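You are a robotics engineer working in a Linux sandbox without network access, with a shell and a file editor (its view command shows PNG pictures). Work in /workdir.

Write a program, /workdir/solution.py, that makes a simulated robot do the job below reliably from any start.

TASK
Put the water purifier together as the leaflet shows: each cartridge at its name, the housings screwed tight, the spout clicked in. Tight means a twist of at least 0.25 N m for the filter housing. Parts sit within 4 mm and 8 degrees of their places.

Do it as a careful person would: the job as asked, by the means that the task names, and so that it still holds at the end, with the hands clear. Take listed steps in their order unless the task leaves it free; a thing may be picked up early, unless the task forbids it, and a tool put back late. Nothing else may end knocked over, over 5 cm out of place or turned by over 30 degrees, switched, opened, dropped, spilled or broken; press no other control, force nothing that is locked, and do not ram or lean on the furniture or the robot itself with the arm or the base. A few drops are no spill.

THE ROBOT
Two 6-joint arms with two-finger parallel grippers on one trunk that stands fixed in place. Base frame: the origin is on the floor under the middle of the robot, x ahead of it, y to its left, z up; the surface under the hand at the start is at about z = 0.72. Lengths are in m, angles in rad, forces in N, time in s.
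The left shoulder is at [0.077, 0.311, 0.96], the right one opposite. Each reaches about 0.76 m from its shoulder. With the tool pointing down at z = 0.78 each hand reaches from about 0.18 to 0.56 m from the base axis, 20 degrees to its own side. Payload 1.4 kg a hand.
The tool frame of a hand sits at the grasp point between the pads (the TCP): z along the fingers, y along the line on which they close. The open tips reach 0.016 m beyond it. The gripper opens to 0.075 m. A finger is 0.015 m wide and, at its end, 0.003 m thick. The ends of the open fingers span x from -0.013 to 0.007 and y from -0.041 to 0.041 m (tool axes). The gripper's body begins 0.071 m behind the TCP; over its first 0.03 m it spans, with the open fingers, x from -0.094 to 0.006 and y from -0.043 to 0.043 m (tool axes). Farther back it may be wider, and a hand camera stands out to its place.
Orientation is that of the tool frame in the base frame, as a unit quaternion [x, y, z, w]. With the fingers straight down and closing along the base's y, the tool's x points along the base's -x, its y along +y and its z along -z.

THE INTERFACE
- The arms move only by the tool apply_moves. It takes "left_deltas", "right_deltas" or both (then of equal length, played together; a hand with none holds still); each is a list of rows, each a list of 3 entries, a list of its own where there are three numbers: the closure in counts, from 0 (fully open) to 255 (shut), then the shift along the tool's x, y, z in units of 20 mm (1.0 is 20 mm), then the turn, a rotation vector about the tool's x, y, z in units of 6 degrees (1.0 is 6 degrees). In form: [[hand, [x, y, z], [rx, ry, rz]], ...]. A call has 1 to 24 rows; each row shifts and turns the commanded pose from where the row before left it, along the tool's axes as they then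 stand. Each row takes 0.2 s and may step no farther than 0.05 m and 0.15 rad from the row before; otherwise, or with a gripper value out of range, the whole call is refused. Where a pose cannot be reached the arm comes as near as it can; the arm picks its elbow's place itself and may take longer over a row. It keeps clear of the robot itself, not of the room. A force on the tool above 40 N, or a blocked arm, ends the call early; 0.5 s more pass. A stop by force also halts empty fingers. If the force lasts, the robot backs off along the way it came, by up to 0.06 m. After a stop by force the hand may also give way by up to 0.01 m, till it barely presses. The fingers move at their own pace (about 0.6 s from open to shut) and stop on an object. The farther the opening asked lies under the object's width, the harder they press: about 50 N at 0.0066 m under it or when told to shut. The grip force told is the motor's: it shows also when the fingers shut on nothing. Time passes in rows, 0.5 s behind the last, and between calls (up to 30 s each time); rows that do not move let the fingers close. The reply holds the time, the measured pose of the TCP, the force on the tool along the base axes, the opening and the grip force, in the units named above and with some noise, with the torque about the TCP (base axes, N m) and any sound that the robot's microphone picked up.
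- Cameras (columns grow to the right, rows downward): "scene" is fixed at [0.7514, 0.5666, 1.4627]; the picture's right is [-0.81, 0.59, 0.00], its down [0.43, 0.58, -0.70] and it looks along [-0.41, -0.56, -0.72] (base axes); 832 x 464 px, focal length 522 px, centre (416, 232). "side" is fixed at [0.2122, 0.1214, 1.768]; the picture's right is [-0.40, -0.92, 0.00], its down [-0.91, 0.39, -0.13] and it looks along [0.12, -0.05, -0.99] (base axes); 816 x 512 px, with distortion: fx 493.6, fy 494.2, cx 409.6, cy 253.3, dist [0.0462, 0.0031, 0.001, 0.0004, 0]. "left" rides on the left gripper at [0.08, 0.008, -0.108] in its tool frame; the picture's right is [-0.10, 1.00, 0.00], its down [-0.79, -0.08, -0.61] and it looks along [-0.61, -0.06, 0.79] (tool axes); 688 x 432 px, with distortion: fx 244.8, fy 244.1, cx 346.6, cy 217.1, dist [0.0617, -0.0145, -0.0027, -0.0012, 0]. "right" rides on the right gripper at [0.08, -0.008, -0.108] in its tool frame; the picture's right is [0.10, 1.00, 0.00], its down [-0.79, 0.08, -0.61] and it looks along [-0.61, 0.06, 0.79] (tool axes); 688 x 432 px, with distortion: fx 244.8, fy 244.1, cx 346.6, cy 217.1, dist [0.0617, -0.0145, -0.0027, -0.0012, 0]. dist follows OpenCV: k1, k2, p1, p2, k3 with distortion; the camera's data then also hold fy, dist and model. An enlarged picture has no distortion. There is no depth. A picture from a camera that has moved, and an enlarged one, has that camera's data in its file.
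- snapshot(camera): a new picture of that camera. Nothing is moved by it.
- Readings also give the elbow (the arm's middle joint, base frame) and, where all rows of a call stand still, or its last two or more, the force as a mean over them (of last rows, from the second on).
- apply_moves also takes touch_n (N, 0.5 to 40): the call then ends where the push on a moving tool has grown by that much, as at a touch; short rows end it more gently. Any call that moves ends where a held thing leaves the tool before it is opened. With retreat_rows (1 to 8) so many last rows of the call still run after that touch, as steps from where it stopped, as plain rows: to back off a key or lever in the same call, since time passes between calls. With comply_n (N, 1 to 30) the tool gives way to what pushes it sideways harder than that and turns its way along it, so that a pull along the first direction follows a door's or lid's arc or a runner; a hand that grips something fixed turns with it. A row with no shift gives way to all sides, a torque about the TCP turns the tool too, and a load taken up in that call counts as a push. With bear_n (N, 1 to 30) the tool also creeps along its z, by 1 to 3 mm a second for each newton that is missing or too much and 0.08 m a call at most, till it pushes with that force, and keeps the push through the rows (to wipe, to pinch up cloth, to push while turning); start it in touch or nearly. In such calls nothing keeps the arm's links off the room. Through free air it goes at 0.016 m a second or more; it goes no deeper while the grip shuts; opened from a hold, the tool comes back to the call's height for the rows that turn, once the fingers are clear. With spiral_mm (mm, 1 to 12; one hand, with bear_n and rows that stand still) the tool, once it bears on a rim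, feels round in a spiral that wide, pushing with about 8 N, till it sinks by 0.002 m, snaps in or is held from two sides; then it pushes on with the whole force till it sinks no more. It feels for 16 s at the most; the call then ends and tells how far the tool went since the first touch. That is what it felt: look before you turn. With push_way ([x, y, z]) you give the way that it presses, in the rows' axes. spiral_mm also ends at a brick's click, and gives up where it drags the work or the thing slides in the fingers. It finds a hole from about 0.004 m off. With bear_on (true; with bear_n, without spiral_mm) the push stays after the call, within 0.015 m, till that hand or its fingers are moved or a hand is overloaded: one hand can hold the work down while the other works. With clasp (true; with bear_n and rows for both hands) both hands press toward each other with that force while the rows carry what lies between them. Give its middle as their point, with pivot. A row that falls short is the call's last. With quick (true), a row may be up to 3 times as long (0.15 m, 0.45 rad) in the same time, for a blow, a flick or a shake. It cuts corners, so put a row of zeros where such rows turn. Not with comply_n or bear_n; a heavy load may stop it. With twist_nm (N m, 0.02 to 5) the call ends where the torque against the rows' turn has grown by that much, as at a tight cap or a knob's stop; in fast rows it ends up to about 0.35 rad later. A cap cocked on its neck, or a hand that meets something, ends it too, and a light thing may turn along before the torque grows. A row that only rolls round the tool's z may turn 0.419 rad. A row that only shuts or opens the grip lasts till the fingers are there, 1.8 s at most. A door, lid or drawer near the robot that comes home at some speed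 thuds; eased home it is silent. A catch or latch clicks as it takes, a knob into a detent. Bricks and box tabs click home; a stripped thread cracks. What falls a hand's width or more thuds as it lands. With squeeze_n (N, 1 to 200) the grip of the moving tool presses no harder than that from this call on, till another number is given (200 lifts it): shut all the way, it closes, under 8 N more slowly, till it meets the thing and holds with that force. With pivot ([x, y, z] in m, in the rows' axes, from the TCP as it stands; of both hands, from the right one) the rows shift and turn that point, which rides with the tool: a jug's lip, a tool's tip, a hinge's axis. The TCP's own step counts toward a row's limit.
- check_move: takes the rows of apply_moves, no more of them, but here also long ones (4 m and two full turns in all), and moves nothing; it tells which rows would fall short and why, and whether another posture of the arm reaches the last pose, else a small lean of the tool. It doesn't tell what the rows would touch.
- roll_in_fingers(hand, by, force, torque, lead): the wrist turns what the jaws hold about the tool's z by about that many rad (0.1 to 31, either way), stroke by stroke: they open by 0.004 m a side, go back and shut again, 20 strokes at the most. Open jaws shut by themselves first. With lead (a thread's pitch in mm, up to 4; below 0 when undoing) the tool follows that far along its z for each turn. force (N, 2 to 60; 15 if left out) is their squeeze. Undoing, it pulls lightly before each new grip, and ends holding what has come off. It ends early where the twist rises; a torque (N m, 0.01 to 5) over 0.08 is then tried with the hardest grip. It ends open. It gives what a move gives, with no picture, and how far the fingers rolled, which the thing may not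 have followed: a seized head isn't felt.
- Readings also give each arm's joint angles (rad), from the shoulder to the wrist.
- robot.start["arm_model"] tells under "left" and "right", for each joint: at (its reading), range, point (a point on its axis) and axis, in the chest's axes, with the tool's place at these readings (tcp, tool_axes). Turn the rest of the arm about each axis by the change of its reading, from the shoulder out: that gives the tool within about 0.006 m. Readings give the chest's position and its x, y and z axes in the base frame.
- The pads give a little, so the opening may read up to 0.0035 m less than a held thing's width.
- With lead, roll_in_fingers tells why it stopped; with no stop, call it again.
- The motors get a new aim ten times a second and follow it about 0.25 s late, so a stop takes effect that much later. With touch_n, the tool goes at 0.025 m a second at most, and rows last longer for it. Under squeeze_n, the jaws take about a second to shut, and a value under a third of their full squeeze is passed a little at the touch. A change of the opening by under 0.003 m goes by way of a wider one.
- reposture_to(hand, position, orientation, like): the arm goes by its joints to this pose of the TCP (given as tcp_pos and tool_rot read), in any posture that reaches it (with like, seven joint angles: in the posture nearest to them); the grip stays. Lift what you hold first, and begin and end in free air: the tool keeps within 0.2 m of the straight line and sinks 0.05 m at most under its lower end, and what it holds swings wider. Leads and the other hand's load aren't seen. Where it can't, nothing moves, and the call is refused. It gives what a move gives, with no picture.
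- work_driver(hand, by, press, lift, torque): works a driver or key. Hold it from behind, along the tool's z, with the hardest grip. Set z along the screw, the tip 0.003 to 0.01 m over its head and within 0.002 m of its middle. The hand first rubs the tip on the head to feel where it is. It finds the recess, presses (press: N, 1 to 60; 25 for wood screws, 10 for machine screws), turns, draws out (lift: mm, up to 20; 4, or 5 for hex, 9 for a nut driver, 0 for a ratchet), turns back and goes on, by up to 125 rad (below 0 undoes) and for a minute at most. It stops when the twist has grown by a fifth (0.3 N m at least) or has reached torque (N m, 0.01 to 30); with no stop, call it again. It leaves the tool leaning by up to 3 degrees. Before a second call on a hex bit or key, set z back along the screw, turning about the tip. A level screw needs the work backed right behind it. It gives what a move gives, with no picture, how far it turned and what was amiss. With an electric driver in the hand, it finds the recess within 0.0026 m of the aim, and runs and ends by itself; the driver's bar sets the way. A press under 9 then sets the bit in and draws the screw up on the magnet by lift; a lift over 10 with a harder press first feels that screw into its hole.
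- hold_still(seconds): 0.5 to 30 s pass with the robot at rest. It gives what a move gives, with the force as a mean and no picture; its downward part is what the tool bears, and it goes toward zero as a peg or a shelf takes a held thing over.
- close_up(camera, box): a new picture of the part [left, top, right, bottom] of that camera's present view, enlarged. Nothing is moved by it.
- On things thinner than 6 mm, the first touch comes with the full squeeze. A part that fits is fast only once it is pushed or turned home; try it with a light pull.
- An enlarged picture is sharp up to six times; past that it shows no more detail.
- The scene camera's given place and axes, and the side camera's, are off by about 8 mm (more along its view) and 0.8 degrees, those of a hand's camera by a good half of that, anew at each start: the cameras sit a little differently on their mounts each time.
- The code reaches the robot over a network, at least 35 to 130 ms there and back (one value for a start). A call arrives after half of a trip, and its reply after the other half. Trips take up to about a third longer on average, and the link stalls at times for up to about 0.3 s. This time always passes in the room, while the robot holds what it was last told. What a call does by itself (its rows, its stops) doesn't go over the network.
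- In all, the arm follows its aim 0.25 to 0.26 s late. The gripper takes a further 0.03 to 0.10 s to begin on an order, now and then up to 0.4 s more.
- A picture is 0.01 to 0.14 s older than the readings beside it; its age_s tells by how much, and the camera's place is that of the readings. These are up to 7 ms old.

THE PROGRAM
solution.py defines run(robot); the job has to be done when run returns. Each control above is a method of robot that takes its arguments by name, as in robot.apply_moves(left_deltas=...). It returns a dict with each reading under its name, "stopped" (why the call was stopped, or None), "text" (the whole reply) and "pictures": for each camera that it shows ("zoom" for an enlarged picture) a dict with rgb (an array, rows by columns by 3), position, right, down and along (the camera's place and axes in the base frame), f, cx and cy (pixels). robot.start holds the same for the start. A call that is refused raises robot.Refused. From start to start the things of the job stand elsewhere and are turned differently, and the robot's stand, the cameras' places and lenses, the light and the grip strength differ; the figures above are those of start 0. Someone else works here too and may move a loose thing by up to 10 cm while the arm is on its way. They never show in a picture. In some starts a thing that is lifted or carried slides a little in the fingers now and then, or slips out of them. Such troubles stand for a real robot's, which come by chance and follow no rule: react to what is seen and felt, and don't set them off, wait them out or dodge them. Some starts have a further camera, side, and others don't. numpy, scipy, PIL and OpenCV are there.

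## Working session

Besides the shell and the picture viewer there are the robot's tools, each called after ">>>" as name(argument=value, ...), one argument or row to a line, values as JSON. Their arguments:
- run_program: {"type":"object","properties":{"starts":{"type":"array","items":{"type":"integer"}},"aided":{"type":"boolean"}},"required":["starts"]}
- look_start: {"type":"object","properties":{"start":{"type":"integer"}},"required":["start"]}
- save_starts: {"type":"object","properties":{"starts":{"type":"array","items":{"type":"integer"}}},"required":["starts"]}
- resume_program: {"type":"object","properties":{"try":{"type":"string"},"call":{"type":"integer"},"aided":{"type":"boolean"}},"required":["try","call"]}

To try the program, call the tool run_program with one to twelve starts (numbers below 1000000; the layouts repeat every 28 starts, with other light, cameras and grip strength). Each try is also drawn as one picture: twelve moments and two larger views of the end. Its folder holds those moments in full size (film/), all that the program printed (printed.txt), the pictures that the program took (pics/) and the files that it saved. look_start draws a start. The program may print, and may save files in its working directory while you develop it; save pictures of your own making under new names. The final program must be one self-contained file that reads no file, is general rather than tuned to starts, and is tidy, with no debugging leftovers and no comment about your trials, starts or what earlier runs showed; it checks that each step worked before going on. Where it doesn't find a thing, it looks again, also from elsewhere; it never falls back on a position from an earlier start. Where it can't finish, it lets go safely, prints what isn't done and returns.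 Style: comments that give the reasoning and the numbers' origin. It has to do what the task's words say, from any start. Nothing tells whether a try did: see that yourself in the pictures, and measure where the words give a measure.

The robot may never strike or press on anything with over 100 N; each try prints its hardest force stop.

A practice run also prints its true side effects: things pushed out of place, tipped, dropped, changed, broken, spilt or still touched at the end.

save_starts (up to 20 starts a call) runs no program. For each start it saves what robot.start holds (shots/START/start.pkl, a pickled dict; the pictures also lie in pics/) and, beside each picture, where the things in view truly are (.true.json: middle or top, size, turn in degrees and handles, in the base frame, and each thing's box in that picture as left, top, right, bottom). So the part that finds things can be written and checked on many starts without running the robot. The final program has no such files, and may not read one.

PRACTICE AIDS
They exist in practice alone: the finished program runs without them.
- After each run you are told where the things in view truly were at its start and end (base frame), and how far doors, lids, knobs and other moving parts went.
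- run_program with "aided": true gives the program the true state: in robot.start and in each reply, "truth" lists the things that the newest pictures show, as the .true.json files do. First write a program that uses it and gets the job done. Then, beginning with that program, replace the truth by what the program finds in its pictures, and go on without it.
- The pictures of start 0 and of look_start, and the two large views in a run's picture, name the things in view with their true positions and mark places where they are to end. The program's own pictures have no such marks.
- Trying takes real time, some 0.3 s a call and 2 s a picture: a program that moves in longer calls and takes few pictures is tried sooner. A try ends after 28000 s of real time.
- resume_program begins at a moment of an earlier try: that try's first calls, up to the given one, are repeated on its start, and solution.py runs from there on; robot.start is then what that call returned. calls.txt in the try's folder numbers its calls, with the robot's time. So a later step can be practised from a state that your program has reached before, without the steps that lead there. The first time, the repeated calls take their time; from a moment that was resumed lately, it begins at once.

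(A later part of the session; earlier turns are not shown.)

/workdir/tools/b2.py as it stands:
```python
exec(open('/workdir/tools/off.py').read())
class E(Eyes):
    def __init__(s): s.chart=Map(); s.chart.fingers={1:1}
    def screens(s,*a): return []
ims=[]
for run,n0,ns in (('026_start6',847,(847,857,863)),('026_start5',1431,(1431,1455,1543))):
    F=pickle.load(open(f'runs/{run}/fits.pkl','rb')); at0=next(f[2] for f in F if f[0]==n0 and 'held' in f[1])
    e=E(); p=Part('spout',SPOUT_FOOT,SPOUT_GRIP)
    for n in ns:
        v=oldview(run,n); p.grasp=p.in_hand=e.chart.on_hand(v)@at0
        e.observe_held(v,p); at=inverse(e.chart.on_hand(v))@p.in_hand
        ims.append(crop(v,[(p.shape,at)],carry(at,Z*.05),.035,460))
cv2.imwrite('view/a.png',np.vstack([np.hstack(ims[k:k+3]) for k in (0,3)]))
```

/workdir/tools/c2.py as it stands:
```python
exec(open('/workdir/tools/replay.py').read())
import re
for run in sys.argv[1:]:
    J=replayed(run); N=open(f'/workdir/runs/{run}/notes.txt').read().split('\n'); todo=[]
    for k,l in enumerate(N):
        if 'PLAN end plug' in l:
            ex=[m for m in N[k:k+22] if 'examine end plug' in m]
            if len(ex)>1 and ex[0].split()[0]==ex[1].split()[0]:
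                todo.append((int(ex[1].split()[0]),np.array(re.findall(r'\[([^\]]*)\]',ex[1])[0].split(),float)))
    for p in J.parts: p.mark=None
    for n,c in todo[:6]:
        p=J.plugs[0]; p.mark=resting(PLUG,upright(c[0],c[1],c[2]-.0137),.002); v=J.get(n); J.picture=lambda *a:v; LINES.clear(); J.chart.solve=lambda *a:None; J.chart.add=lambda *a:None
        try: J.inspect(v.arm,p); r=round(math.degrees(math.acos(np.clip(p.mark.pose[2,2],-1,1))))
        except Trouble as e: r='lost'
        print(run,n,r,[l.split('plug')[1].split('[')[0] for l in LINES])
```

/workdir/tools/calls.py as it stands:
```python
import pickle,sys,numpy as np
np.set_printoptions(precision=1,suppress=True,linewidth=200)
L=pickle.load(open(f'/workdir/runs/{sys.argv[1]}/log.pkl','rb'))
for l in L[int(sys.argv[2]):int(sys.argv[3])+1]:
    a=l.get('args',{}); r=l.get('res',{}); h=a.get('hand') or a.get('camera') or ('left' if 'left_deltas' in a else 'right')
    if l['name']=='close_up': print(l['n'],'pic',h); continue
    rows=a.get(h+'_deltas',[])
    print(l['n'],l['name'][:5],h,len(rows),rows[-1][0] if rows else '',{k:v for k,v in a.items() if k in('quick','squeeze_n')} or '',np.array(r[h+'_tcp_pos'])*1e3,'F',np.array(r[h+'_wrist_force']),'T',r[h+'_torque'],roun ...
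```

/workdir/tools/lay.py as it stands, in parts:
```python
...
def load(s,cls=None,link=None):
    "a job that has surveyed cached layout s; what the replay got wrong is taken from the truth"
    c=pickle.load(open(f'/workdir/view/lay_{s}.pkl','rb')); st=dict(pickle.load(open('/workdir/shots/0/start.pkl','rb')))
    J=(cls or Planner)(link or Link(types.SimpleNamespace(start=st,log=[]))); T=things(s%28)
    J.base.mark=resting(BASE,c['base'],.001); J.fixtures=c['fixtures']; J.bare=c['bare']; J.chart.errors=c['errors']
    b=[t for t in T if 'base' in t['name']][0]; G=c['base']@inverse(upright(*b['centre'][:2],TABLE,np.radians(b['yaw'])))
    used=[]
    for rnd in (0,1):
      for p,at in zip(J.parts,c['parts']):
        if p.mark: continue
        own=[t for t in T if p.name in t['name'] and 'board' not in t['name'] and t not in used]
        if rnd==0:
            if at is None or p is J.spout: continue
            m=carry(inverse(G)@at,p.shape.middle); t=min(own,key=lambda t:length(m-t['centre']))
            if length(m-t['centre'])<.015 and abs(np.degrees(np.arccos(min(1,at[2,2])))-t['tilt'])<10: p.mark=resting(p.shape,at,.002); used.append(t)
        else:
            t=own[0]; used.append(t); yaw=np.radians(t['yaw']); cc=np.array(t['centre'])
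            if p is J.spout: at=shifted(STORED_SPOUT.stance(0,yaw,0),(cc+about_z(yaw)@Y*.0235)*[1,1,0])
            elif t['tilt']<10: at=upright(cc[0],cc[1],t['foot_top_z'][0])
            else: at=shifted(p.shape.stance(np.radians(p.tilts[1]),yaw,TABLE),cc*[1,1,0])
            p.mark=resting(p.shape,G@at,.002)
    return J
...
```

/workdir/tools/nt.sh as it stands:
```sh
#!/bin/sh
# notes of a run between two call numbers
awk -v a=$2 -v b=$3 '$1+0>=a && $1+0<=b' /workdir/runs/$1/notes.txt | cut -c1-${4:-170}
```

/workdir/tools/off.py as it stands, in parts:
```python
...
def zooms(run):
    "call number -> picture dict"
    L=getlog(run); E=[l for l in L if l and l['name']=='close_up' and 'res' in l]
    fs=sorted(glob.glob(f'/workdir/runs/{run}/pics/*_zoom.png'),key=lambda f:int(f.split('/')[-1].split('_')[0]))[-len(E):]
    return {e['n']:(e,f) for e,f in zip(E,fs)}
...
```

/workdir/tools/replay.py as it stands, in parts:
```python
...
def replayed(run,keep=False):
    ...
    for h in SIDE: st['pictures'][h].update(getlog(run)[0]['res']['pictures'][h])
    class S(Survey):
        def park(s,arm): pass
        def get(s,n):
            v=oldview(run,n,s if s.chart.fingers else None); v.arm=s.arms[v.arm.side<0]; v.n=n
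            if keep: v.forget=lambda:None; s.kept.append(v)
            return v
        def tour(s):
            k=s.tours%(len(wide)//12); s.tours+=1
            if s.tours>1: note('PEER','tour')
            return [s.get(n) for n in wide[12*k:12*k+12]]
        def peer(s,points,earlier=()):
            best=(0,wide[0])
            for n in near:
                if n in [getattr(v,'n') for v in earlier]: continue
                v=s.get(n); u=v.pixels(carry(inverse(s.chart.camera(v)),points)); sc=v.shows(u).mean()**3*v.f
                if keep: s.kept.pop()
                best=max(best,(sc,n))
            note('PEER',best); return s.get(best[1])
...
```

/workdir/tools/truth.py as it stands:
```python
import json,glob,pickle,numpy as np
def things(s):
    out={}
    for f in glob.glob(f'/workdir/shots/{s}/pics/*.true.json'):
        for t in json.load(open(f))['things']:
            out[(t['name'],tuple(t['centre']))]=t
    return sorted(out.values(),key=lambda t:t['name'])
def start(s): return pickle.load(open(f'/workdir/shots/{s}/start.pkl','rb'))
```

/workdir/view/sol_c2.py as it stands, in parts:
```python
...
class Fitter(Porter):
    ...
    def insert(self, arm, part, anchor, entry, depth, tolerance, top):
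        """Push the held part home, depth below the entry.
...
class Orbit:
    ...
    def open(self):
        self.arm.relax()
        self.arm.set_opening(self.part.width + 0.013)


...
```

```bash
cd /workdir; export OMP_NUM_THREADS=1; sed -i 's/class S(Survey)/class S(Job)/' tools/replay.py; sed -i "s/np.radians(p.tilts\[1\])/np.radians(min(p.tilts,key=lambda a:abs(a-t['tilt'])))/" tools/lay.py; sed -i "s|^    for p in J.parts: p.mark=None|    pickle.dump(dict(base=J.base.mark.pose,fixtures=J.fixtures,bare=J.bare,errors=J.chart.errors,parts=[p.mark and p.mark.pose for p in J.parts]),open(f'/workdir/view/lay_{start_of(run)}.pkl','wb'))\n&|" tools/c2.py
(python3 tools/c2.py 035_start14 035_start15 035_start16 035_start17 035_start18 035_start19 &  python3 tools/c2.py 035_start20 035_start21 035_start22 035_start23 035_start24 035_start25; wait)
```

```text
035_start14 413 0 [' ((0 0 53 -90) (0 0 117 -120) (0 0 53 -150) (0 0 53 180)) 1 ', ' ((0.9479 1 0 0)) 1 ']
035_start14 449 0 [' ((0 0 117 -120) (0 0 180 180) (0 0 117 120) (0 0 53 -150)) 1 ', ' ((0.8878 1 0 0)) 1 ']
035_start14 491 lost [' ((0 0 53 180) (0 0 53 -150) (0 0 53 -120) (0 0 53 150)) 1 ', ' ((0 0 0 0)) 1 ']
035_start14 565 180 [' ((0.9997 1 180 180) (0 0 117 0) (0 0 53 0) (0 0 53 150)) 1 ', ' ((0 0 0 0)) 1 ']
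035_start14 615 180 [' ((0.9337 1 180 180) (0 0 117 -30) (0 0 53 -30) (0 0 53 180)) 1 ', ' ((0 0 0 0)) 1 ']
035_start14 648 180 [' ((0.9899 1 180 180) (0 0 117 30) (0 0 53 30) (0 0 53 -120)) 1 ', ' ((0 0 0 0)) 1 ']
035_start15 589 0 [' ((0 0 53 -150) (0 0 53 -120) (0 0 53 -90) (0 0 117 30)) 1 ', ' ((0.9633 1 0 0)) 1 ']
035_start15 620 0 [' ((0 0 117 -90) (0 0 117 180) (0 0 53 -150) (0 0 180 180)) 1 ', ' ((0.9479 1 0 0)) 1 ']
035_start15 662 0 [' ((0 0 53 -150) (0 0 53 -120) (0 0 117 30) (0 0 53 -90)) 1 ', ' ((0.978 1 0 0)) 1 ']
035_start16 206 0 [' ((0 0 117 120) (0 0 117 -120) (0 0 180 180) (0 0 53 -150)) 1 ', ' ((0.8953 1 0 0)) 1 ']
035_start16 263 0 [' ((0 0 117 120) (0 0 117 -120) (0 0 180 180) (0 0 53 -150)) 1 ', ' ((0.87 1 0 0)) 1 ']
035_start16 303 0 [' ((0 0 53 120) (0 0 117 90) (0.7221 1 117 120) (0 0 180 180)) 1 ', ' ((0.8768 1 0 0)) 1 ']
035_start17 310 0 [' ((0 0 117 -120) (0 0 53 -120) (0 0 53 -150) (0 0 117 -150)) 1 ', ' ((0.9109 1 0 0)) 1 ']
035_start17 365 0 [' ((0 0 117 -120) (0 0 180 180) (0 0 117 120) (0 0 53 -150)) 1 ', ' ((0.9013 1 0 0)) 1 ']
035_start17 411 0 [' ((0 0 53 0) (0 0 180 180) (0 0 117 0) (0 0 117 120)) 1 ', ' ((0.949 1 0 0)) 1 ']
035_start19 250 0 [' ((0 0 53 0) (0 0 180 180) (0 0 117 -120) (0 0 117 0)) 1 ', ' ((0.9341 1 0 0)) 1 ']
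035_start19 289 0 [' ((0 0 117 -120) (0 0 117 150) (0 0 53 -120) (0 0 180 180)) 1 ', ' ((0.9846 1 0 0)) 1 ']
035_start19 326 0 [' ((0 0 117 -120) (0 0 117 150) (0 0 53 -150) (0 0 53 -120)) 1 ', ' ((0.7725 1 0 0)) 1 ']
035_start21 223 53 [' ((0 0 53 -150) (0 0 53 150) (0 0 53 -120) (0.9027 1 53 180)) 1 ', ' ((0 0 0 0)) 1 ']
035_start21 226 0 [' ((0 0 117 120) (0 0 117 150) (0.7271 1 180 180) (0 0 53 -150)) 1 ', ' ((0.8511 1 0 0)) 1 ']
035_start21 270 117 [' ((0.9997 1 117 180) (0 0 117 -150) (0.9997 1 117 150) (0 0 117 0)) 1 ', ' ((0 0 0 0)) 1 ']
035_start21 274 lost [' ((0 0 53 -30) (0 0 53 -60) (0 0 53 -150) (0 0 53 150)) 1 ', ' ((0 0 0 0)) 1 ']
035_start21 323 0 [' ((0 0 53 -120) (0.791 1 180 180) (0 0 117 -120) (0.6588 1 53 -150)) 1 ', ' ((0.8808 1 0 0)) 1 ']
035_start21 371 117 [' ((0.9303 1 117 180) (0.972 1 117 -150) (0 0 117 150) (0 0 180 180)) 1 ', ' ((0 0 0 0)) 1 ']
035_start22 236 0 [' ((0 0 53 -90) (0 0 180 180) (0 0 53 -120) (0 0 53 -150)) 1 ', ' ((0.9165 1 0 0)) 1 ']
035_start22 272 0 [' ((0 0 53 -150) (0 0 117 -120) (0 0 117 -90) (0 0 53 -60)) 1 ', ' ((0.8998 1 0 0)) 1 ']
035_start22 307 0 [' ((0.6879 1 53 120) (0 0 117 0) (0 0 180 180) (0 0 117 150)) 1 ', ' ((0.8991 1 0 0)) 1 ']
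035_start23 254 0 [' ((0 0 117 180) (0 0 117 150) (0 0 53 -150) (0 0 53 180)) 1 ', ' ((0.7576 1 0 0)) 1 ']
035_start23 296 lost [' ((0 0 53 -60) (0 0 53 -30) (0 0 53 0) (0 0 53 180)) 1 ', ' ((0 0 0 0)) 1 ']
035_start23 325 0 [' ((0 0 117 -120) (0 0 180 180) (0 0 53 -120) (0 0 117 150)) 1 ', ' ((0.924 1 0 0)) 1 ']
035_start23 365 53 [' ((0.9795 1 53 150) (0 0 53 30) (0 0 53 -60) (0 0 53 -30)) 1 ', ' ((0 0 0 0)) 1 ']
035_start24 273 lost [' ((0 0 117 -90) (0 0 117 0) (0 0 117 -60) (0 0 53 90)) 1 ', ' ((0 0 0 0)) 1 ']
035_start24 314 0 [' ((0 0 117 -150) (0 0 117 -120) (0 0 53 -150) (0 0 53 180)) 1 ', ' ((0.8757 1 0 0)) 1 ']
035_start24 354 0 [' ((0 0 180 180) (0.7103 1 53 0) (0 0 117 0) (0 0 53 180)) 1 ', ' ((0.9056 1 0 0)) 1 ']
035_start24 496 53 [' ((0.9438 1 53 -30) (0.9283 1 53 -60) (0 0 53 180) (0 0 53 -90)) 1 ', ' ((0 0 0 0)) 1 ']
035_start24 496 53 [' ((0.9438 1 53 -30) (0.9283 1 53 -60) (0 0 53 180) (0 0 53 -90)) 1 ', ' ((0 0 0 0)) 1 ']
035_start24 499 53 [' ((0.8649 1 53 -30) (0 0 53 -150) (0 0 53 -120) (0 0 180 180)) 1 ', ' ((0 0 0 0)) 1 ']
035_start25 249 0 [' ((0 0 53 -120) (0 0 53 -150) (0 0 117 30) (0 0 53 60)) 1 ', ' ((0.9405 1 0 0)) 1 ']
035_start25 286 0 [' ((0 0 117 0) (0 0 53 -150) (0 0 117 90) (0 0 53 -120)) 1 ', ' ((0.9775 1 0 0)) 1 ']
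035_start25 336 0 [' ((0 0 117 -120) (0 0 180 180) (0 0 117 150) (0 0 53 150)) 1 ', ' ((0.9138 1 0 0)) 1 ']
```

```bash
cd /workdir; export OMP_NUM_THREADS=1; (python3 tools/mock.py 14 15 16 17 18 19 > view/m1.txt 2>&1 & python3 tools/mock.py 20 21 22 23 24 25 > view/m2.txt 2>&1; wait); cat view/m1.txt view/m2.txt | grep -v PORCH | cut -c1-220; grep -n "TROUBLE\|===== click" runs/035_start19/notes.txt runs/035_start24/notes.txt | cut -c1-120
```

```text
The purifier is put together.
14 cpu 16 time 1123 rows 3863 calls 428 pics 102
    PLAN spout 2.969 right 25 False [0.401 0.059 0.752] -110 1 0
    PLAN spout 0.6299 left 20 True [0.401 0.059 0.752] 0 1 0
    plans 16 max cost [(2.969, 'spout'), (3.944, 'end'), (6.225, 'end')] brush [] orbits ['1', '0.9031', '0.8543']
The purifier is put together.
15 cpu 11 time 1132 rows 3738 calls 469 pics 113
    PLAN spout 14.8 right 34 False [0.48  0.041 0.752] -110 1 0
    PLAN spout 4.036 left 30 True [0.48  0.041 0.752] 0 1 0
    plans 16 max cost [(4.036, 'spout'), (5.317, 'seal'), (14.8, 'spout')] brush ['0.004'] orbits ['1.927', '1.771', '1.709']
The purifier is put together.
16 cpu 7 time 972 rows 3290 calls 380 pics 96
    PLAN spout 7.55 right 34 True [ 0.542 -0.034  0.752] 0 1 0
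    plans 13 max cost [(0.6122, 'end'), (0.7822, 'housing'), (7.55, 'spout')] brush [] orbits ['1.413', '1.013', '0.8682']
The purifier is put together.
17 cpu 14 time 1051 rows 3589 calls 404 pics 101
    PLAN spout 1.059 right 25 True [ 0.496 -0.213  0.752] 0 1 0
    plans 15 max cost [(2.039, 'end'), (2.14, 'housing'), (4.875, 'housing')] brush [] orbits ['1.518', '1.034', '0.8694']
The purifier is put together.
18 cpu 12 time 1070 rows 3662 calls 412 pics 98
    PLAN spout 1.195 right 25 True [ 0.425 -0.07   0.752] 0 1 0
    plans 15 max cost [(1.859, 'seal'), (2.834, 'housing'), (4.132, 'mineral')] brush [] orbits ['0.77', '0.851', '0.9458']
The purifier is put together.
19 cpu 18 time 1141 rows 3753 calls 476 pics 115
    PLAN spout 8.51 right 25 False [ 0.487 -0.041  0.752] 20 1 0
    PLAN spout 3.375 left 30 True [ 0.487 -0.041  0.752] 0 1 0
    plans 16 max cost [(3.375, 'spout'), (5.637, 'housing'), (8.51, 'spout')] brush [] orbits ['2.13', '1.964', '1.818']
Mishap: no hand can take the spout to its place.
Mishap: no hand can take the spout to its place.
Mishap: no hand can take the spout to its place.
Mishap: no hand can take the spout to its place.
Mishap: no hand can take the spout to its place.
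Mishap: no hand can take the spout to its place.
Not done: click the spout in, arch to the front.
20 cpu 16 time 1059 rows 3516 calls 433 pics 106
    TROUBLE no hand can take the spout to its place
    TROUBLE no hand can take the spout to its place
    TROUBLE no hand can take the spout to its place
    TROUBLE no hand can take the spout to its place
    TROUBLE no hand can take the spout to its place
    TROUBLE no hand can take the spout to its place
    plans 13 max cost [(1.265, 'housing'), (1.69, 'housing'), (2.693, 'housing')] brush [] orbits ['2.348', '2.004', '1.6']
The purifier is put together.
21 cpu 9 time 1032 rows 3538 calls 395 pics 96
    PLAN spout 1.348 right 25 True [ 0.256 -0.068  0.752] 0 1 0
    plans 14 max cost [(1.348, 'spout'), (2.033, 'housing'), (2.627, 'carbon')] brush [] orbits ['0.8562', '0.8361', '0.8196']
The purifier is put together.
22 cpu 9 time 1023 rows 3521 calls 387 pics 96
    PLAN spout 1.112 right 25 True [ 0.426 -0.242  0.752] 0 1 0
    plans 14 max cost [(1.112, 'spout'), (1.63, 'end'), (3.374, 'mineral')] brush [] orbits ['0.8467', '0.8709', '0.8401']
The purifier is put together.
23 cpu 7 time 984 rows 3371 calls 376 pics 94
    PLAN spout 1.042 right 25 True [ 0.476 -0.188  0.752] 0 1 0
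    plans 13 max cost [(1.042, 'spout'), (1.055, 'end'), (1.213, 'mineral')] brush [] orbits ['1.155', '1.067', '0.9015']
The purifier is put together.
24 cpu 9 time 1052 rows 3568 calls 411 pics 101
    PLAN spout 1.023 right 25 True [ 0.527 -0.194  0.752] 0 1 0
    plans 14 max cost [(1.438, 'mineral'), (1.68, 'end'), (3.374, 'carbon')] brush [] orbits ['1.675', '1.526', '1.048']
The purifier is put together.
25 cpu 9 time 1112 rows 3656 calls 464 pics 111
    PLAN spout 6.954 right 34 True [ 0.622 -0.173  0.752] 0 1 0
    plans 14 max cost [(1.626, 'housing'), (2.637, 'mineral'), (6.954, 'spout')] brush [] orbits ['1.97', '2.055', '1.956']
runs/035_start19/notes.txt:949:796 ===== click the spout in, arch to the front 1327
runs/035_start19/notes.txt:969:814 TROUBLE a place is out of reach
runs/035_start19/notes.txt:971:814 ===== click the spout in, arch to the front 1354
runs/035_start19/notes.txt:977:819 TROUBLE a place is out of reach
runs/035_start19/notes.txt:979:819 ===== click the spout in, arch to the front 1361
runs/035_start19/notes.txt:985:824 TROUBLE a place is out of reach
runs/035_start19/notes.txt:987:824 ===== click the spout in, arch to the front 1367
runs/035_start19/notes.txt:993:829 TROUBLE a place is out of reach
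runs/035_start19/notes.txt:995:829 ===== click the spout in, arch to the front 1373
runs/035_start19/notes.txt:1001:834 TROUBLE a place is out of reach
runs/035_start19/notes.txt:1003:834 ===== click the spout in, arch to the front 1380
runs/035_start19/notes.txt:1009:839 TROUBLE a place is out of reach
runs/035_start24/notes.txt:641:482 TROUBLE the end plug does not come to rest over its place
runs/035_start24/notes.txt:1030:913 ===== click the spout in, arch to the front 1580
runs/035_start24/notes.txt:1060:947 TROUBLE the spout does not click in
runs/035_start24/notes.txt:1062:947 ===== click the spout in, arch to the front 1630
runs/035_start24/notes.txt:1089:979 TROUBLE the spout does not click in
runs/035_start24/notes.txt:1091:979 ===== click the spout in, arch to the front 1679
runs/035_start24/notes.txt:1118:1019 TROUBLE the spout does not click in
runs/035_start24/notes.txt:1120:1019 ===== click the spout in, arch to the front 1738
runs/035_start24/notes.txt:1142:1040 TROUBLE the spout does not click in
runs/035_start24/notes.txt:1144:1040 ===== click the spout in, arch to the front 1767
runs/035_start24/notes.txt:1160:1059 TROUBLE the base is not where it was
runs/035_start24/notes.txt:1162:1059 ===== click the spout in, arch to the front 1802
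runs/035_start24/notes.txt:1173:1072 TROUBLE the base is not where it was
```

```bash
cd /workdir; export OMP_NUM_THREADS=1; sh tools/nt.sh 035_start19 796 819 200; echo; sh tools/nt.sh 035_start24 913 1045 170 | grep -v "surprise\|wall"; python3 tools/calls.py 035_start24 936 950; python3 - <<'E'
import sys; sys.path.insert(0,'tools')
from truth import things
for s in (15,19,20,24):
  for t in things(s): 
    if 'purif' in t['name']: print(s,t['name'],t['centre'],t['yaw'],t['tilt'],t['foot_top_z'])
E
```

```text
796 observe base (0.94 133)
796   surprise 2.9 shift [-0.444  0.462 -0.577]
796 observe housing (0.85 292)
796 examine housing ((0.8535 1 0 -130)) 1 [0.502 0.014 0.821] [0. 0. 1.]
796 SITS housing [ 0.   0.1 -1.7] [-0.193  0.897] -4.356
796 wall 1882 robot 1809
796 ===== click the spout in, arch to the front 1327
796 PLAN spout 8.762 right 25 False [ 0.487 -0.041  0.752] 20 1 0
796 travel left 1 1 1 [0.3 0.4 1. ]
797 travel right 1 2 1 [ 0.379 -0.329  0.948]
802 arch 1.812e-14 0.7649 0.7649
802 observe spout (0.76 244)
802 examine spout ((0.7644 1 1 85)) 1 [ 0.417 -0.333  0.851] [-0.014 -0.016  1.   ]
802 arch -0.7237 0.8176 0.8654
802 observe spout (0.87 270)
802 examine spout ((0.8649 1 1 -95)) 1 [ 0.416 -0.332  0.851] [-0.02  -0.007  1.   ]
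802 arch -0.7493 0.8142 0.8654
802 observe spout (0.87 270)
802   surprise 4 shift [ 0.5  2.3 -0.7]
805 settle [-0.5 -1.2  0.7] -> [-0.3  0.5  1.5] [ 0.427 -0.35  -0.095] 1
806 gripped spout 0.0078 50.3
810 BLOCK stayed 0.9192 came 0.1822 [ 0.2 -0.4 -4.1]
810 travel right 1 1 1 [ 0.484 -0.04   0.942]
813 observe base (0.98 63)
813   surprise 2.9 shift [-0.3  1.6  0.8]
814 held spout (0.78 122 13.4 [  16.9 -327.3    5.7  -33.7   -0.3   29.7])
814 TROUBLE a place is out of reach
814 wall 1903 robot 1826
814 ===== click the spout in, arch to the front 1354
815 PLAN spout 9.549 right 25 False [ 0.487 -0.041  0.752] 30 1 0
815 travel right 1 1 1 [ 0.484 -0.041  0.942]
818 observe base (0.95 86)
818   surprise 2.8 shift [-1.9  1.9  1.5]
819 held spout (0.67 138 0.8 [ 1.1 -0.8 -1.5  0.1 -0.6 -0.5])
819 TROUBLE a place is out of reach
819 wall 1911 robot 1833
819 ===== click the spout in, arch to the front 1361

913 observe base (0.9 171)
913 observe housing (0.81 301)
913 examine housing ((0.8132 1 0 -90)) 1 [ 0.501 -0.144  0.822] [-0.  0.  1.]
913 SITS housing [ 0.099 -0.354 -0.948] [-0.045  0.299] -1.126
913 ===== click the spout in, arch to the front 1580
913 PLAN spout 1.025 right 25 True [ 0.525 -0.196  0.753] 0 1 0
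913 travel right 1 2 1 [ 0.375 -0.472  0.949]
918 arch -13.77 0.5734 0.6124
918 observe spout (0.61 188)
918 examine spout ((0.6121 1 1 110)) 1 [ 0.412 -0.48   0.852] [-0.022 -0.012  1.   ]
918 arch 1.91e-14 0.8644 0.8644
918 observe spout (0.86 274)
918 examine spout ((0.8639 1 1 -100)) 1 [ 0.412 -0.479  0.852] [-0.025  0.001  1.   ]
918 arch 2.017e-14 0.8608 0.8608
918 observe spout (0.86 272)
924 settle [ 1.4 -1.3  2.3] -> [-0.3 -1.5  0.9] [ 0.15  -0.226 -0.193] 4
925 gripped spout 0.0082 53.2
929 BLOCK stayed 0.8644 came 0.3511 [ 0.4 -0.6 -3.8]
929 travel right 1 1 1 [ 0.521 -0.196  0.942]
932 observe base (0.89 32)
933 held spout (0.73 110 20.6 [  8.4  16.  -12.5  25.3  -0.7  47.6])
934 settle [ 0.8 -0.9  1.8] -> [ 0.8 -0.9  1.8] [ 0.023 -0.017 -0.23 ] 0
939 settle [-4.8  0.5 -4.9] -> [ 0.9 -1.7  0.9] [-0.246 -0.303 -0.089] 4
940 held spout None
940 observe base (0.93 41)
940 ALIGN spout [ 0.04  -0.088] 3.856 [-0.27   0.081] 1
942 PUSH spout 0.012 [ -4.5  -1.1 -14.3] [5.8 1.5 1.8]
943 PUSH spout 0.0189 [ -3.9  -1.  -21.6] [6.3 0.9 1.7]
944 CLICK 4 False [1.5 0.5 0.7]
945 CLICK 8 False [0.4 0.9 0.9]
946 CLICK 12 False [ 0.8  1.8 16.9]
947 TROUBLE the spout does not click in
947 ===== click the spout in, arch to the front 1630
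948 PLAN spout 1.826 right 25 True [ 0.525 -0.196  0.753] 0 1 0
948 travel right 1 1 1 [ 0.521 -0.196  0.942]
951 observe base None
951 travel right 3 3 1 [ 0.3 -0.4  1. ]
952 travel left 1 1 1 [0.3 0.  1. ]
954 observe base (0.95 82)
954 travel left 1 1 1 [0.3 0.4 1. ]
955 travel right 1 1 3 [ 0.521 -0.196  0.942]
958 held spout (0.56 124 4.3 [-0.8 -8.7  0.3 -4.8 -3.1 -6.3])
960 settle [-4.2 -0.1 -3.4] -> [ 0.5  1.8 -1.6] [-0.072 -0.054 -0.049] 1
968 settle [-3.4  0.3 -3.2] -> [0.1 1.5 1.5] [ 0.057 -0.195 -0.042] 7
969 held spout None
969 observe base (0.88 60)
969 ALIGN spout [-0.4  1.2] 4.396 [-0.192 -0.025] 1
971 settle [0.5 1.4 1.4] -> [0.6 0.5 1.4] [-0.159 -0.227 -0.05 ] 2
972 held spout None
972 observe base (0.9 61)
972 ALIGN spout [0.295 0.226] 4.466 [-0.245  0.17 ] 1
974 PUSH spout 0.012 [ -2.5  -0.3 -13.6] [6.2 2.  0.7]
975 PUSH spout 0.0189 [  1.3  -0.  -16.8] [4.9 1.2 2.2]
976 CLICK 4 False [3.1 0.5 1.4]
977 CLICK 8 False [1.  0.5 1.7]
978 CLICK 12 False [ 0.4 -0.1  1.5]
979 TROUBLE the spout does not click in
979 ===== click the spout in, arch to the front 1679
980 PLAN spout 2.826 right 25 True [ 0.525 -0.196  0.753] 0 1 0
980 travel right 1 1 1 [ 0.521 -0.196  0.942]
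983 observe base None
983 travel right 3 3 1 [ 0.3 -0.4  1. ]
984 travel left 1 1 1 [0.3 0.  1. ]
986 observe base (0.96 86)
986 travel left 1 1 1 [0.3 0.4 1. ]
987 travel right 1 1 2 [ 0.521 -0.196  0.942]
990 held spout (0.61 135 2.8 [-0.9 51.7  7.7  8.7 -1.8 -3.5])
993 settle [-3.6 -0.8 -3.1] -> [2.4 0.1 2.2] [ 0.077 -0.403 -0.089] 2
1006 settle [-2.3 -0.4 -3.3] -> [ 0.  -1.7 -0.6] [-0.032 -0.04  -0.122] 12
1007 held spout None
1007 observe base (0.95 20)
1007 ALIGN spout [ 0.3 -1.1] 2.56 [-0.05  -0.045] 1
1011 settle [ 0.3 -1.1 -0.4] -> [-0.162  0.97  -0.382] [ 0.255 -0.005  0.195] 4
1012 held spout None
1012 observe base (1 22)
1012 ALIGN spout [0.07  0.296] 2.567 [-0.001 -0.182] 1
1014 PUSH spout 0.012 [ -1.1  -0.2 -12.1] [2.9 0.6 1.5]
1015 PUSH spout 0.0189 [ -0.9  -0.  -18.7] [1.3 0.5 2.1]
1016 CLICK 4 False [-1.1 -1.2  1.8]
1017 CLICK 8 False [-1.   0.2  1. ]
1018 CLICK 12 False [-1.3 -0.3  2. ]
1019 TROUBLE the spout does not click in
1019 ===== click the spout in, arch to the front 1738
1020 PLAN spout 3.826 right 25 True [ 0.525 -0.196  0.753] 0 1 0
1020 travel right 1 1 1 [ 0.521 -0.196  0.942]
1023 observe base (0.86 24)
1024 held spout (0.56 130 1.8 [ -4.8 -24.2  -1.7  -2.8   5.3   1.6])
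1027 settle [-3.1  0.2 -3.6] -> [1.  1.  2.2] [ 0.049 -0.37  -0.091] 2
1030 settle [ 1.  -0.3 -2.2] -> [-1.   1.8 -1.2] [0.032 0.258 0.122] 2
1031 held spout None
1031 observe base (0.86 36)
1031 ALIGN spout [-0.522  0.481] 1.691 [ 0.294 -0.032] 1
1032 settle [-0.9  0.4 -1.3] -> [-0.8 -0.2 -1.4] [-0.022  0.295 -0.05 ] 1
1033 held spout None
1033 observe base (0.92 37)
1033 ALIGN spout [-0.029 -0.059] 1.748 [0.258 0.061] 1
1035 PUSH spout 0.012 [ -0.3  -0.1 -12. ] [1.4 0.1 1.4]
1036 PUSH spout 0.0189 [ -0.7  -0.2 -19.8] [ 1.2 -0.3  1. ]
1037 CLICK 4 False [-0.5 -0.3  1. ]
1038 CLICK 8 False [ 0.5 -0.2  0. ]
1039 CLICK 12 False [1.1 0.3 1.2]
1040 TROUBLE the spout does not click in
1040 ===== click the spout in, arch to the front 1767
1041 PLAN spout 4.826 right 25 True [ 0.525 -0.196  0.753] 0 1 0
1041 travel right 1 1 1 [ 0.521 -0.196  0.942]
1044 observe base None
1044 travel right 3 3 1 [ 0.3 -0.4  1. ]
1045 travel left 1 1 1 [0.3 0.  1. ]
936 apply right 2 255 {'quick': True} [ 533.6 -181.9  988.3] F [-5.2 -1.7 -3. ] T [0.01, -0.06, 0.03] 7.8  
937 apply right 2 255 {'quick': True} [ 534.4 -182.8  976.8] F [-0.3  0.3 -2. ] T [-0.01, -0.01, 0.0] 7.8  
938 apply right 2 255 {'quick': True} [ 534.5 -182.3  981.9] F [ 0.9 -0.5  0.2] T [0.0, -0.01, 0.01] 7.8  
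939 apply right 2 255 {'quick': True} [ 535.  -182.4  984.7] F [0.7 0.3 0.3] T [0.03, -0.03, 0.01] 7.8  
940 pic right
941 apply right 6 255  [ 535.6 -182.5  972.4] F [-4.4 -1.3 -2.1] T [0.01, -0.04, 0.04] 7.8  
942 apply right 4 255  [ 533.4 -183.1  966.2] F [5.8 1.5 1.8] T [-0.04, 0.06, -0.04] 7.8  
943 apply right 4 255  [ 531.3 -183.7  958.8] F [6.3 0.9 1.7] T [-0.03, 0.09, -0.04] 7.8  
944 apply right 3 255  [ 525.5 -185.3  947.8] F [1.5 0.5 0.7] T [-0.01, -0.03, -0.02] 7.8  
945 apply right 3 255  [ 515.3 -188.1  923.6] F [0.4 0.9 0.9] T [-0.01, -0.09, -0.02] 7.8  
946 apply right 3 255  [ 511.6 -188.8  919.6] F [ 0.8  1.8 16.9] T [-0.01, -0.12, -0.01] 7.8  
947 apply right 2 255  [ 507.9 -189.1  921.3] F [-1.8 -0.4  3.2] T [0.01, 0.04, 0.0] 7.8  
948 apply right 12 255  [ 505.6 -189.5  985. ] F [-7.4 -1.1 -3.6] T [0.05, -0.07, 0.0] 7.8  
949 apply right 6 255  [ 534.4 -181.6  945.1] F [7.8 1.4 1.3] T [-0.01, 0.13, 0.08] 7.8  
950 repos right 0   [ 534.  -182.1  942.9] F [-1.  -0.3 -1.9] T [0.0, -0.03, 0.02] 7.8  
15 purifier base [0.546, -0.068, 0.745] 105.0 0 [0.72, 0.77]
15 purifier spout [0.371, -0.405, 0.834] -86.0 1 [0.733, 0.936]
19 purifier base [0.539, 0.089, 0.745] -128.0 0 [0.72, 0.77]
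19 purifier spout [0.401, -0.316, 0.834] -93.0 1 [0.733, 0.936]
20 purifier base [0.569, 0.078, 0.745] 94.0 0 [0.72, 0.77]
20 purifier spout [0.455, -0.323, 0.834] -88.0 1 [0.733, 0.936]
24 purifier base [0.502, -0.063, 0.745] -88.0 0 [0.72, 0.77]
24 purifier spout [0.407, -0.465, 0.834] -99.0 1 [0.733, 0.936]
```

```bash
cd /workdir; export OMP_NUM_THREADS=1; python3 - <<'E'
exec(open('/workdir/tools/off.py').read())
fs=[zooms('035_start19')[n][1] for n in (808,810)]+['runs/035_start19/fit_0814.jpg']+[zooms('035_start24')[n][1] for n in (927,929,932)]+['runs/035_start24/fit_0933.jpg','runs/035_start24/fit_0940.jpg','runs/035_start24/fit_0958.jpg']
ims=[cv2.resize(cv2.imread(f),(560,352),interpolation=cv2.INTER_AREA) for f in fs]
cv2.imwrite('view/a.png',np.vstack([np.hstack(ims[i:i+3]) for i in (0,3,6)]))
E
python3 tools/calls.py 035_start19 805 814;python3 tools/calls.py 035_start24 924 934; grep -n "^class Spout" -A75 src/20_shapes.py
```

```text
805 apply right 2 173 {'quick': True} [ 424.2 -316.9  885.9] F [ 1.   0.1 -0.3] T [-0.03, 0.04, -0.02] 24.7  
806 apply right 2 255 {'squeeze_n': 50} [ 424.1 -317.8  885.8] F [ 0.4  0.8 -0.1] T [-0.02, 0.02, 0.0] 7.8  
807 apply right 6 255  [ 427.8 -315.9  885. ] F [-5.3 -1.   0.4] T [0.03, -0.12, 0.08] 7.8  
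808 pic right
809 apply right 10 255  [ 426.2 -315.8  931.8] F [ 0.2 -0.4 -4.1] T [0.0, -0.11, 0.07] 7.8  
810 pic right
811 apply right 13 255  [483.5 -18.9 941.8] F [-6.3 -4.8 -3.6] T [0.06, -0.01, 0.08] 7.8  
812 repos right 0   [484.  -19.5 942.5] F [ 0.2 -0.5 -0.6] T [-0.01, 0.01, -0.03] 7.8  
813 pic right
814 pic right
924 apply right 2 173 {'quick': True} [ 428.5 -474.8  889.8] F [-0.2 -0.3 -0.6] T [-0.01, -0.03, 0.05] 24.2  
925 apply right 2 255 {'squeeze_n': 50} [ 428.4 -475.   889.8] F [ 0.7  0.  -0.3] T [-0.02, 0.04, 0.04] 8.2  
926 apply right 6 255  [ 433.5 -472.7  889.4] F [-5.4  1.4 -0.4] T [-0.04, -0.17, 0.12] 8.2  
927 pic right
928 apply right 10 255  [ 431.1 -471.   933.9] F [ 0.4 -0.6 -3.8] T [-0.01, -0.08, 0.02] 8.2  
929 pic right
930 apply right 13 255  [ 531.9 -179.6  946.1] F [-7.8 -2.3 -2.3] T [0.07, -0.09, 0.1] 7.8  
931 repos right 0   [ 532.1 -180.2  946.8] F [-0.9 -0.8  0.3] T [0.03, -0.03, 0.04] 7.8  
932 pic right
933 pic right
934 apply right 11 255  [ 534.5 -183.  1000.6] F [ 3.5  1.5 -1. ] T [0.01, -0.08, -0.08] 7.8  
159:class Spout(Lathe):
160-    """Stem and sleeve on the z axis, and a tube that arches over towards -y. Only its edges
161-    between the heights low and high are fitted."""
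162-
163-    tube, arch, shank, tail, plain = 0.004, 0.028, 0.169, 0.012, 0.75
164-
165-    def __init__(self, low=-1.0, high=1.0):
166-        super().__init__([(0.005, 0, 0.0155), (0.00875, 0.0155, 0.048)], [0.0005, 0.0015], ANY_STEP)
167-        self.height, self.middle, self.reach = self.shank + self.arch + self.tube, Z * 0.12, 0.12
168-        self.low, self.high = low, high
169-
170-    def blocks(self, at):
171-        return super().blocks(at) + [
172-            block(at, 0, 0, 0, self.shank, self.tube),
173-            block(at @ pose(at=-Y * self.arch), 0, self.arch, self.shank - self.tail, self.height, self.tube)]
174-
175-    def balls(self):
176-        points = np.vstack([np.outer(np.arange(0.005, 0.05, 0.012), Z), next(self.centre_line(0.012))])
177-        return np.column_stack([points, [self.radius] * len(points)])
178-
179-    def probes(self):
180-        shank = np.outer(np.arange(0.03, self.shank, 0.012), Z)
181-        return shank, np.vstack([circle(0.016, z, 1)[0][::2] for z in shank[::2, 2]])
182-
183-    def centre_line(self, spacing):
184-        """Points and tangents of the tube."""
185-        angle = np.arange(0, math.pi, max(spacing, 0.002) / self.arch)
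186-        out = np.stack([0 * angle, np.cos(angle), np.sin(angle)], 1)
187-        top, end = Z * self.shank, Z * self.shank - Y * 2 * self.arch
188-        pieces = [line(Z * (self.solids[-1][2] + 0.004), top, X, spacing)[:2],
189-                  (top + self.arch * (out - Y), cross(X, out)), line(end, end - Z * self.tail, X, spacing)[:2]]
190-        return map(np.vstack, zip(*pieces))
191-
192-    def edges(self, eye, spacing):
193-        points, tangents = self.centre_line(spacing)
194-        sight = eye - points
195-        out = unit(cross(tangents, sight))
196-        # Where the tube runs along the line of sight it has no clear outline.
197-        across = np.abs((unit(sight) * tangents).sum(1)) < 0.97
198-        tube = joined([((points + way * self.tube * out, tangents, way * out), ANY_STEP, across) for way in (-1, 1)])
199-        # The chamfered collar on top of the sleeve is its plainest feature.
200-        radius, top = 0.00895, self.solids[-1][2]
201-        collar = joined([(circle(radius - inset, top - 0.0015 + inset, spacing * 0.6), ANY_STEP, ALL) for inset in (0, 0.0015)])
202-        columns = [np.vstack(three) for three in zip(super().edges(eye, spacing), collar, tube)]
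203-        points, to_tail = columns[0], Y * 2 * self.arch
204-        keep = (points[:, 2] > self.low) & (points[:, 2] < self.high)
205-        keep &= ~pierces(eye, points, [(self.tube + 0.0005, top + 0.004, self.shank)], 0, 0.96)
206-        keep &= ~pierces(eye + to_tail, points + to_tail, [(self.tube + 0.001, self.shank - self.tail - 0.003, self.shank + 0.01)], 0, 0.8)
207-        return [column[keep] for column in columns]
208-
209-
210-class StoredSpout(Spout):
211-    """The spout as it comes: its stem in a square block, sagging towards the arch."""
212-
213-    half_width, deep, sag = 0.02, 0.019, 0.023
214-
215-    def __init__(self):
216-        super().__init__(low=0.02)
217-
218-    def stance(self, tilt, yaw, floor):
219-        return upright(0, 0, TABLE + 0.013, yaw) @ pose(about_x(self.sag))
220-
221-    def blocks(self, at):
222-        return super().blocks(at) + [block(at, self.half_width, self.half_width, -0.005, self.deep)]
223-
224-    def edges(self, eye, spacing):
225-        sides = []
226-        for rot in about_x(-self.sag) @ about_z(np.arange(4) * math.pi / 2):
227-            ends = [rot @ [self.half_width, way * 0.9 * self.half_width, self.deep] for way in (-1, 1)]
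228-            edge = line(*ends, rot[:, 0], spacing * 0.6)
229-            sides.append((edge, ANY_STEP, ~pierces(eye, edge[0], self.solids + [(self.tube, 0, self.shank)], 0, 1)))
230-        return [np.vstack(pair) for pair in zip(super().edges(eye, spacing), joined(sides))]
231-
232-
233-class Base:
234-    """Origin in the middle of the footprint, x towards the spout's socket, the labels at -y."""
```

View /workdir/view/a.png

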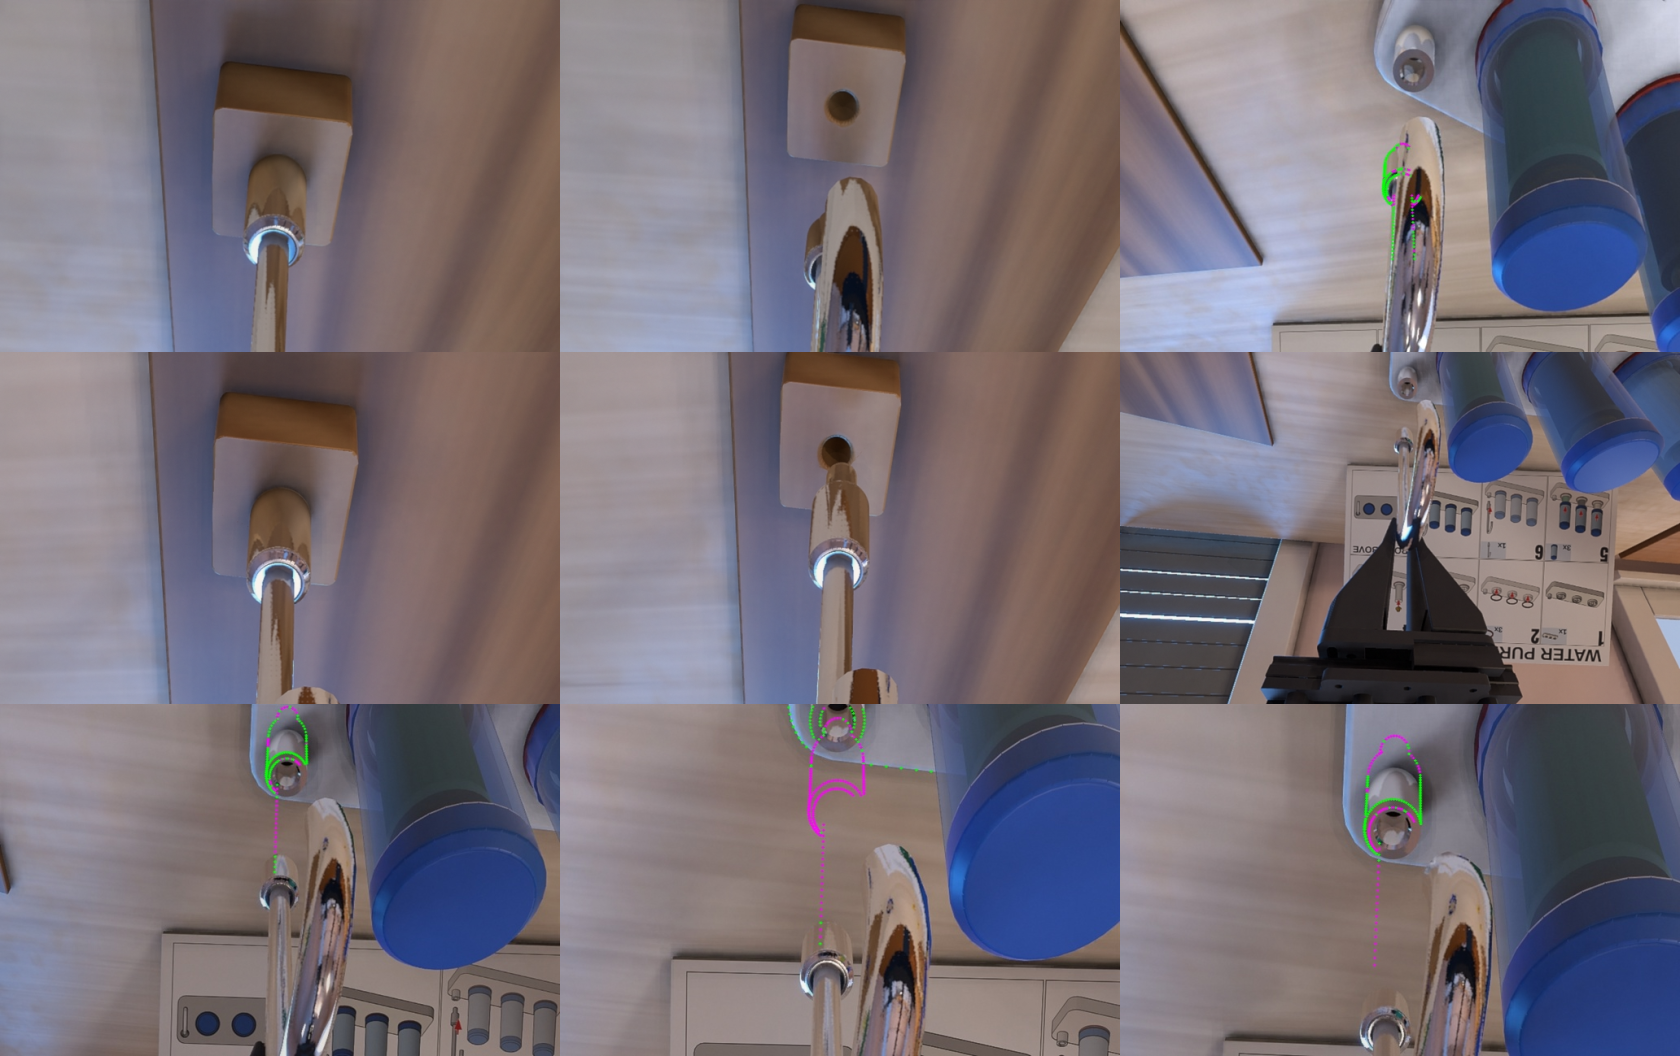

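```bash
cd /workdir; python3 - <<'E'
import glob,re
for f in sorted(glob.glob('runs/0[23]*/notes.txt')):
    L=open(f).read().split('\n'); g=sum('PLAN' in l for l in L); out=[]
    for l in L:
        m=re.match(r'(\d+) held (.*?) \((\S+) (\d+) (\S+) \[(.*)\]',l)
        if m:
            d=list(map(float,m.group(6).split()))
            if abs(d[1])>100 or abs(d[5])>6: out.append(f"{m.group(1)}:{m.group(2).split()[-1][:5]} p{d[1]:.0f} x{d[3]:.0f} z{d[5]:.0f}")
        if 'slipped' in l: out.append(l.split()[0]+':SLIP '+l.split()[-6])
    sp=sum('gripped spout' in l for l in L)
    if g: print(f.split('/')[1],g,'sp',sp,'; '.join(out[:7]))
E
```

```text
026_start0 16 sp 0 
026_start11 12 sp 0 
026_start5 58 sp 1 
026_start6 34 sp 1 
028_start0 6 sp 2 
028_start1 8 sp 1 
028_start10 7 sp 2 
028_start12 10 sp 1 
028_start2 2 sp 0 
028_start3 2 sp 0 
028_start4 3 sp 0 
028_start5 3 sp 2 
028_start7 7 sp 0 55:SLIP cartridge
028_start8 5 sp 1 
029_start0 1 sp 1 
029_start1 1 sp 1 
029_start10 1 sp 1 
029_start2 1 sp 1 
029_start3 1 sp 1 
029_start5 1 sp 1 
029_start8 1 sp 1 
029_start9 1 sp 1 
030_start0 13 sp 5 247:plug p111 x3 z-3
030_start1 27 sp 0 
030_start10 19 sp 3 422:housi p-6 x8 z19; 422:SLIP housing
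030_start11 23 sp 0 347:plug p145 x5 z-4; 702:housi p-32 x-9 z-16; 702:SLIP housing
030_start12 19 sp 1 
030_start2 13 sp 2 
030_start3 16 sp 2 
030_start4 17 sp 1 184:cartr p-23 x3 z13
030_start5 13 sp 3 
030_start7 21 sp 1 234:cartr p-103 x-3 z8; 309:plug p49 x3 z7; 598:housi p3 x10 z28; 598:SLIP housing
030_start8 15 sp 1 
030_start9 22 sp 2 416:SLIP housing; 967:housi p-304 x-42 z16; 967:SLIP housing
031_start28 14 sp 2 
031_start29 18 sp 1 
031_start30 18 sp 2 725:spout p-294 x-42 z-1; 742:spout p-105 x-16 z1; 754:spout p110 x16 z-0; 782:spout p332 x45 z7; 1076:spout p14 x-0 z7
031_start31 12 sp 0 
031_start32 16 sp 1 
031_start33 15 sp 2 
031_start34 15 sp 1 
031_start36 17 sp 1 247:plug p200 x6 z-4
031_start37 19 sp 2 
031_start38 13 sp 0 375:plug p101 x3 z-3
031_start39 17 sp 1 
031_start41 17 sp 0 
032_start30 16 sp 2 
032_start31 16 sp 2 
032_start34 16 sp 2 300:plug p377 x8 z-3
032_start38 16 sp 0 
032_start41 20 sp 2 
032_start56 15 sp 2 
032_start57 24 sp 1 505:plug p327 x6 z-4
032_start60 20 sp 1 
032_start61 15 sp 2 
032_start67 16 sp 1 
032_start68 20 sp 1 175:cartr p-24 x-9 z8
032_start91 15 sp 1 345:housi p20 x9 z13; 345:SLIP housing
033_start38 1 sp 1 
033_start60 2 sp 2 
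033_start62 4 sp 2 
033_start64 2 sp 1 
033_start65 5 sp 4 
033_start66 2 sp 1 
034_start60 1 sp 1 
034_start62 1 sp 1 
034_start64 1 sp 1 
034_start66 3 sp 1 
035_start14 14 sp 0 
035_start15 33 sp 2 
035_start16 13 sp 1 
035_start17 11 sp 0 
035_start18 10 sp 0 
035_start19 20 sp 1 814:spout p-327 x-34 z30
035_start20 12 sp 0 
035_start21 16 sp 0 
035_start22 14 sp 1 202:cartr p-280 x-15 z21
035_start23 17 sp 1 
035_start24 22 sp 1 363:plug p-9 x-10 z-11; 369:plug p72 x7 z-13; 403:plug p-146 x-4 z-7; 486:plug p297 x-1 z-11; 933:spout p16 x25 z48; 958:spout p-9 x-5 z-6; 1051:spout p-6 x8 z27
035_start25 17 sp 1 
```

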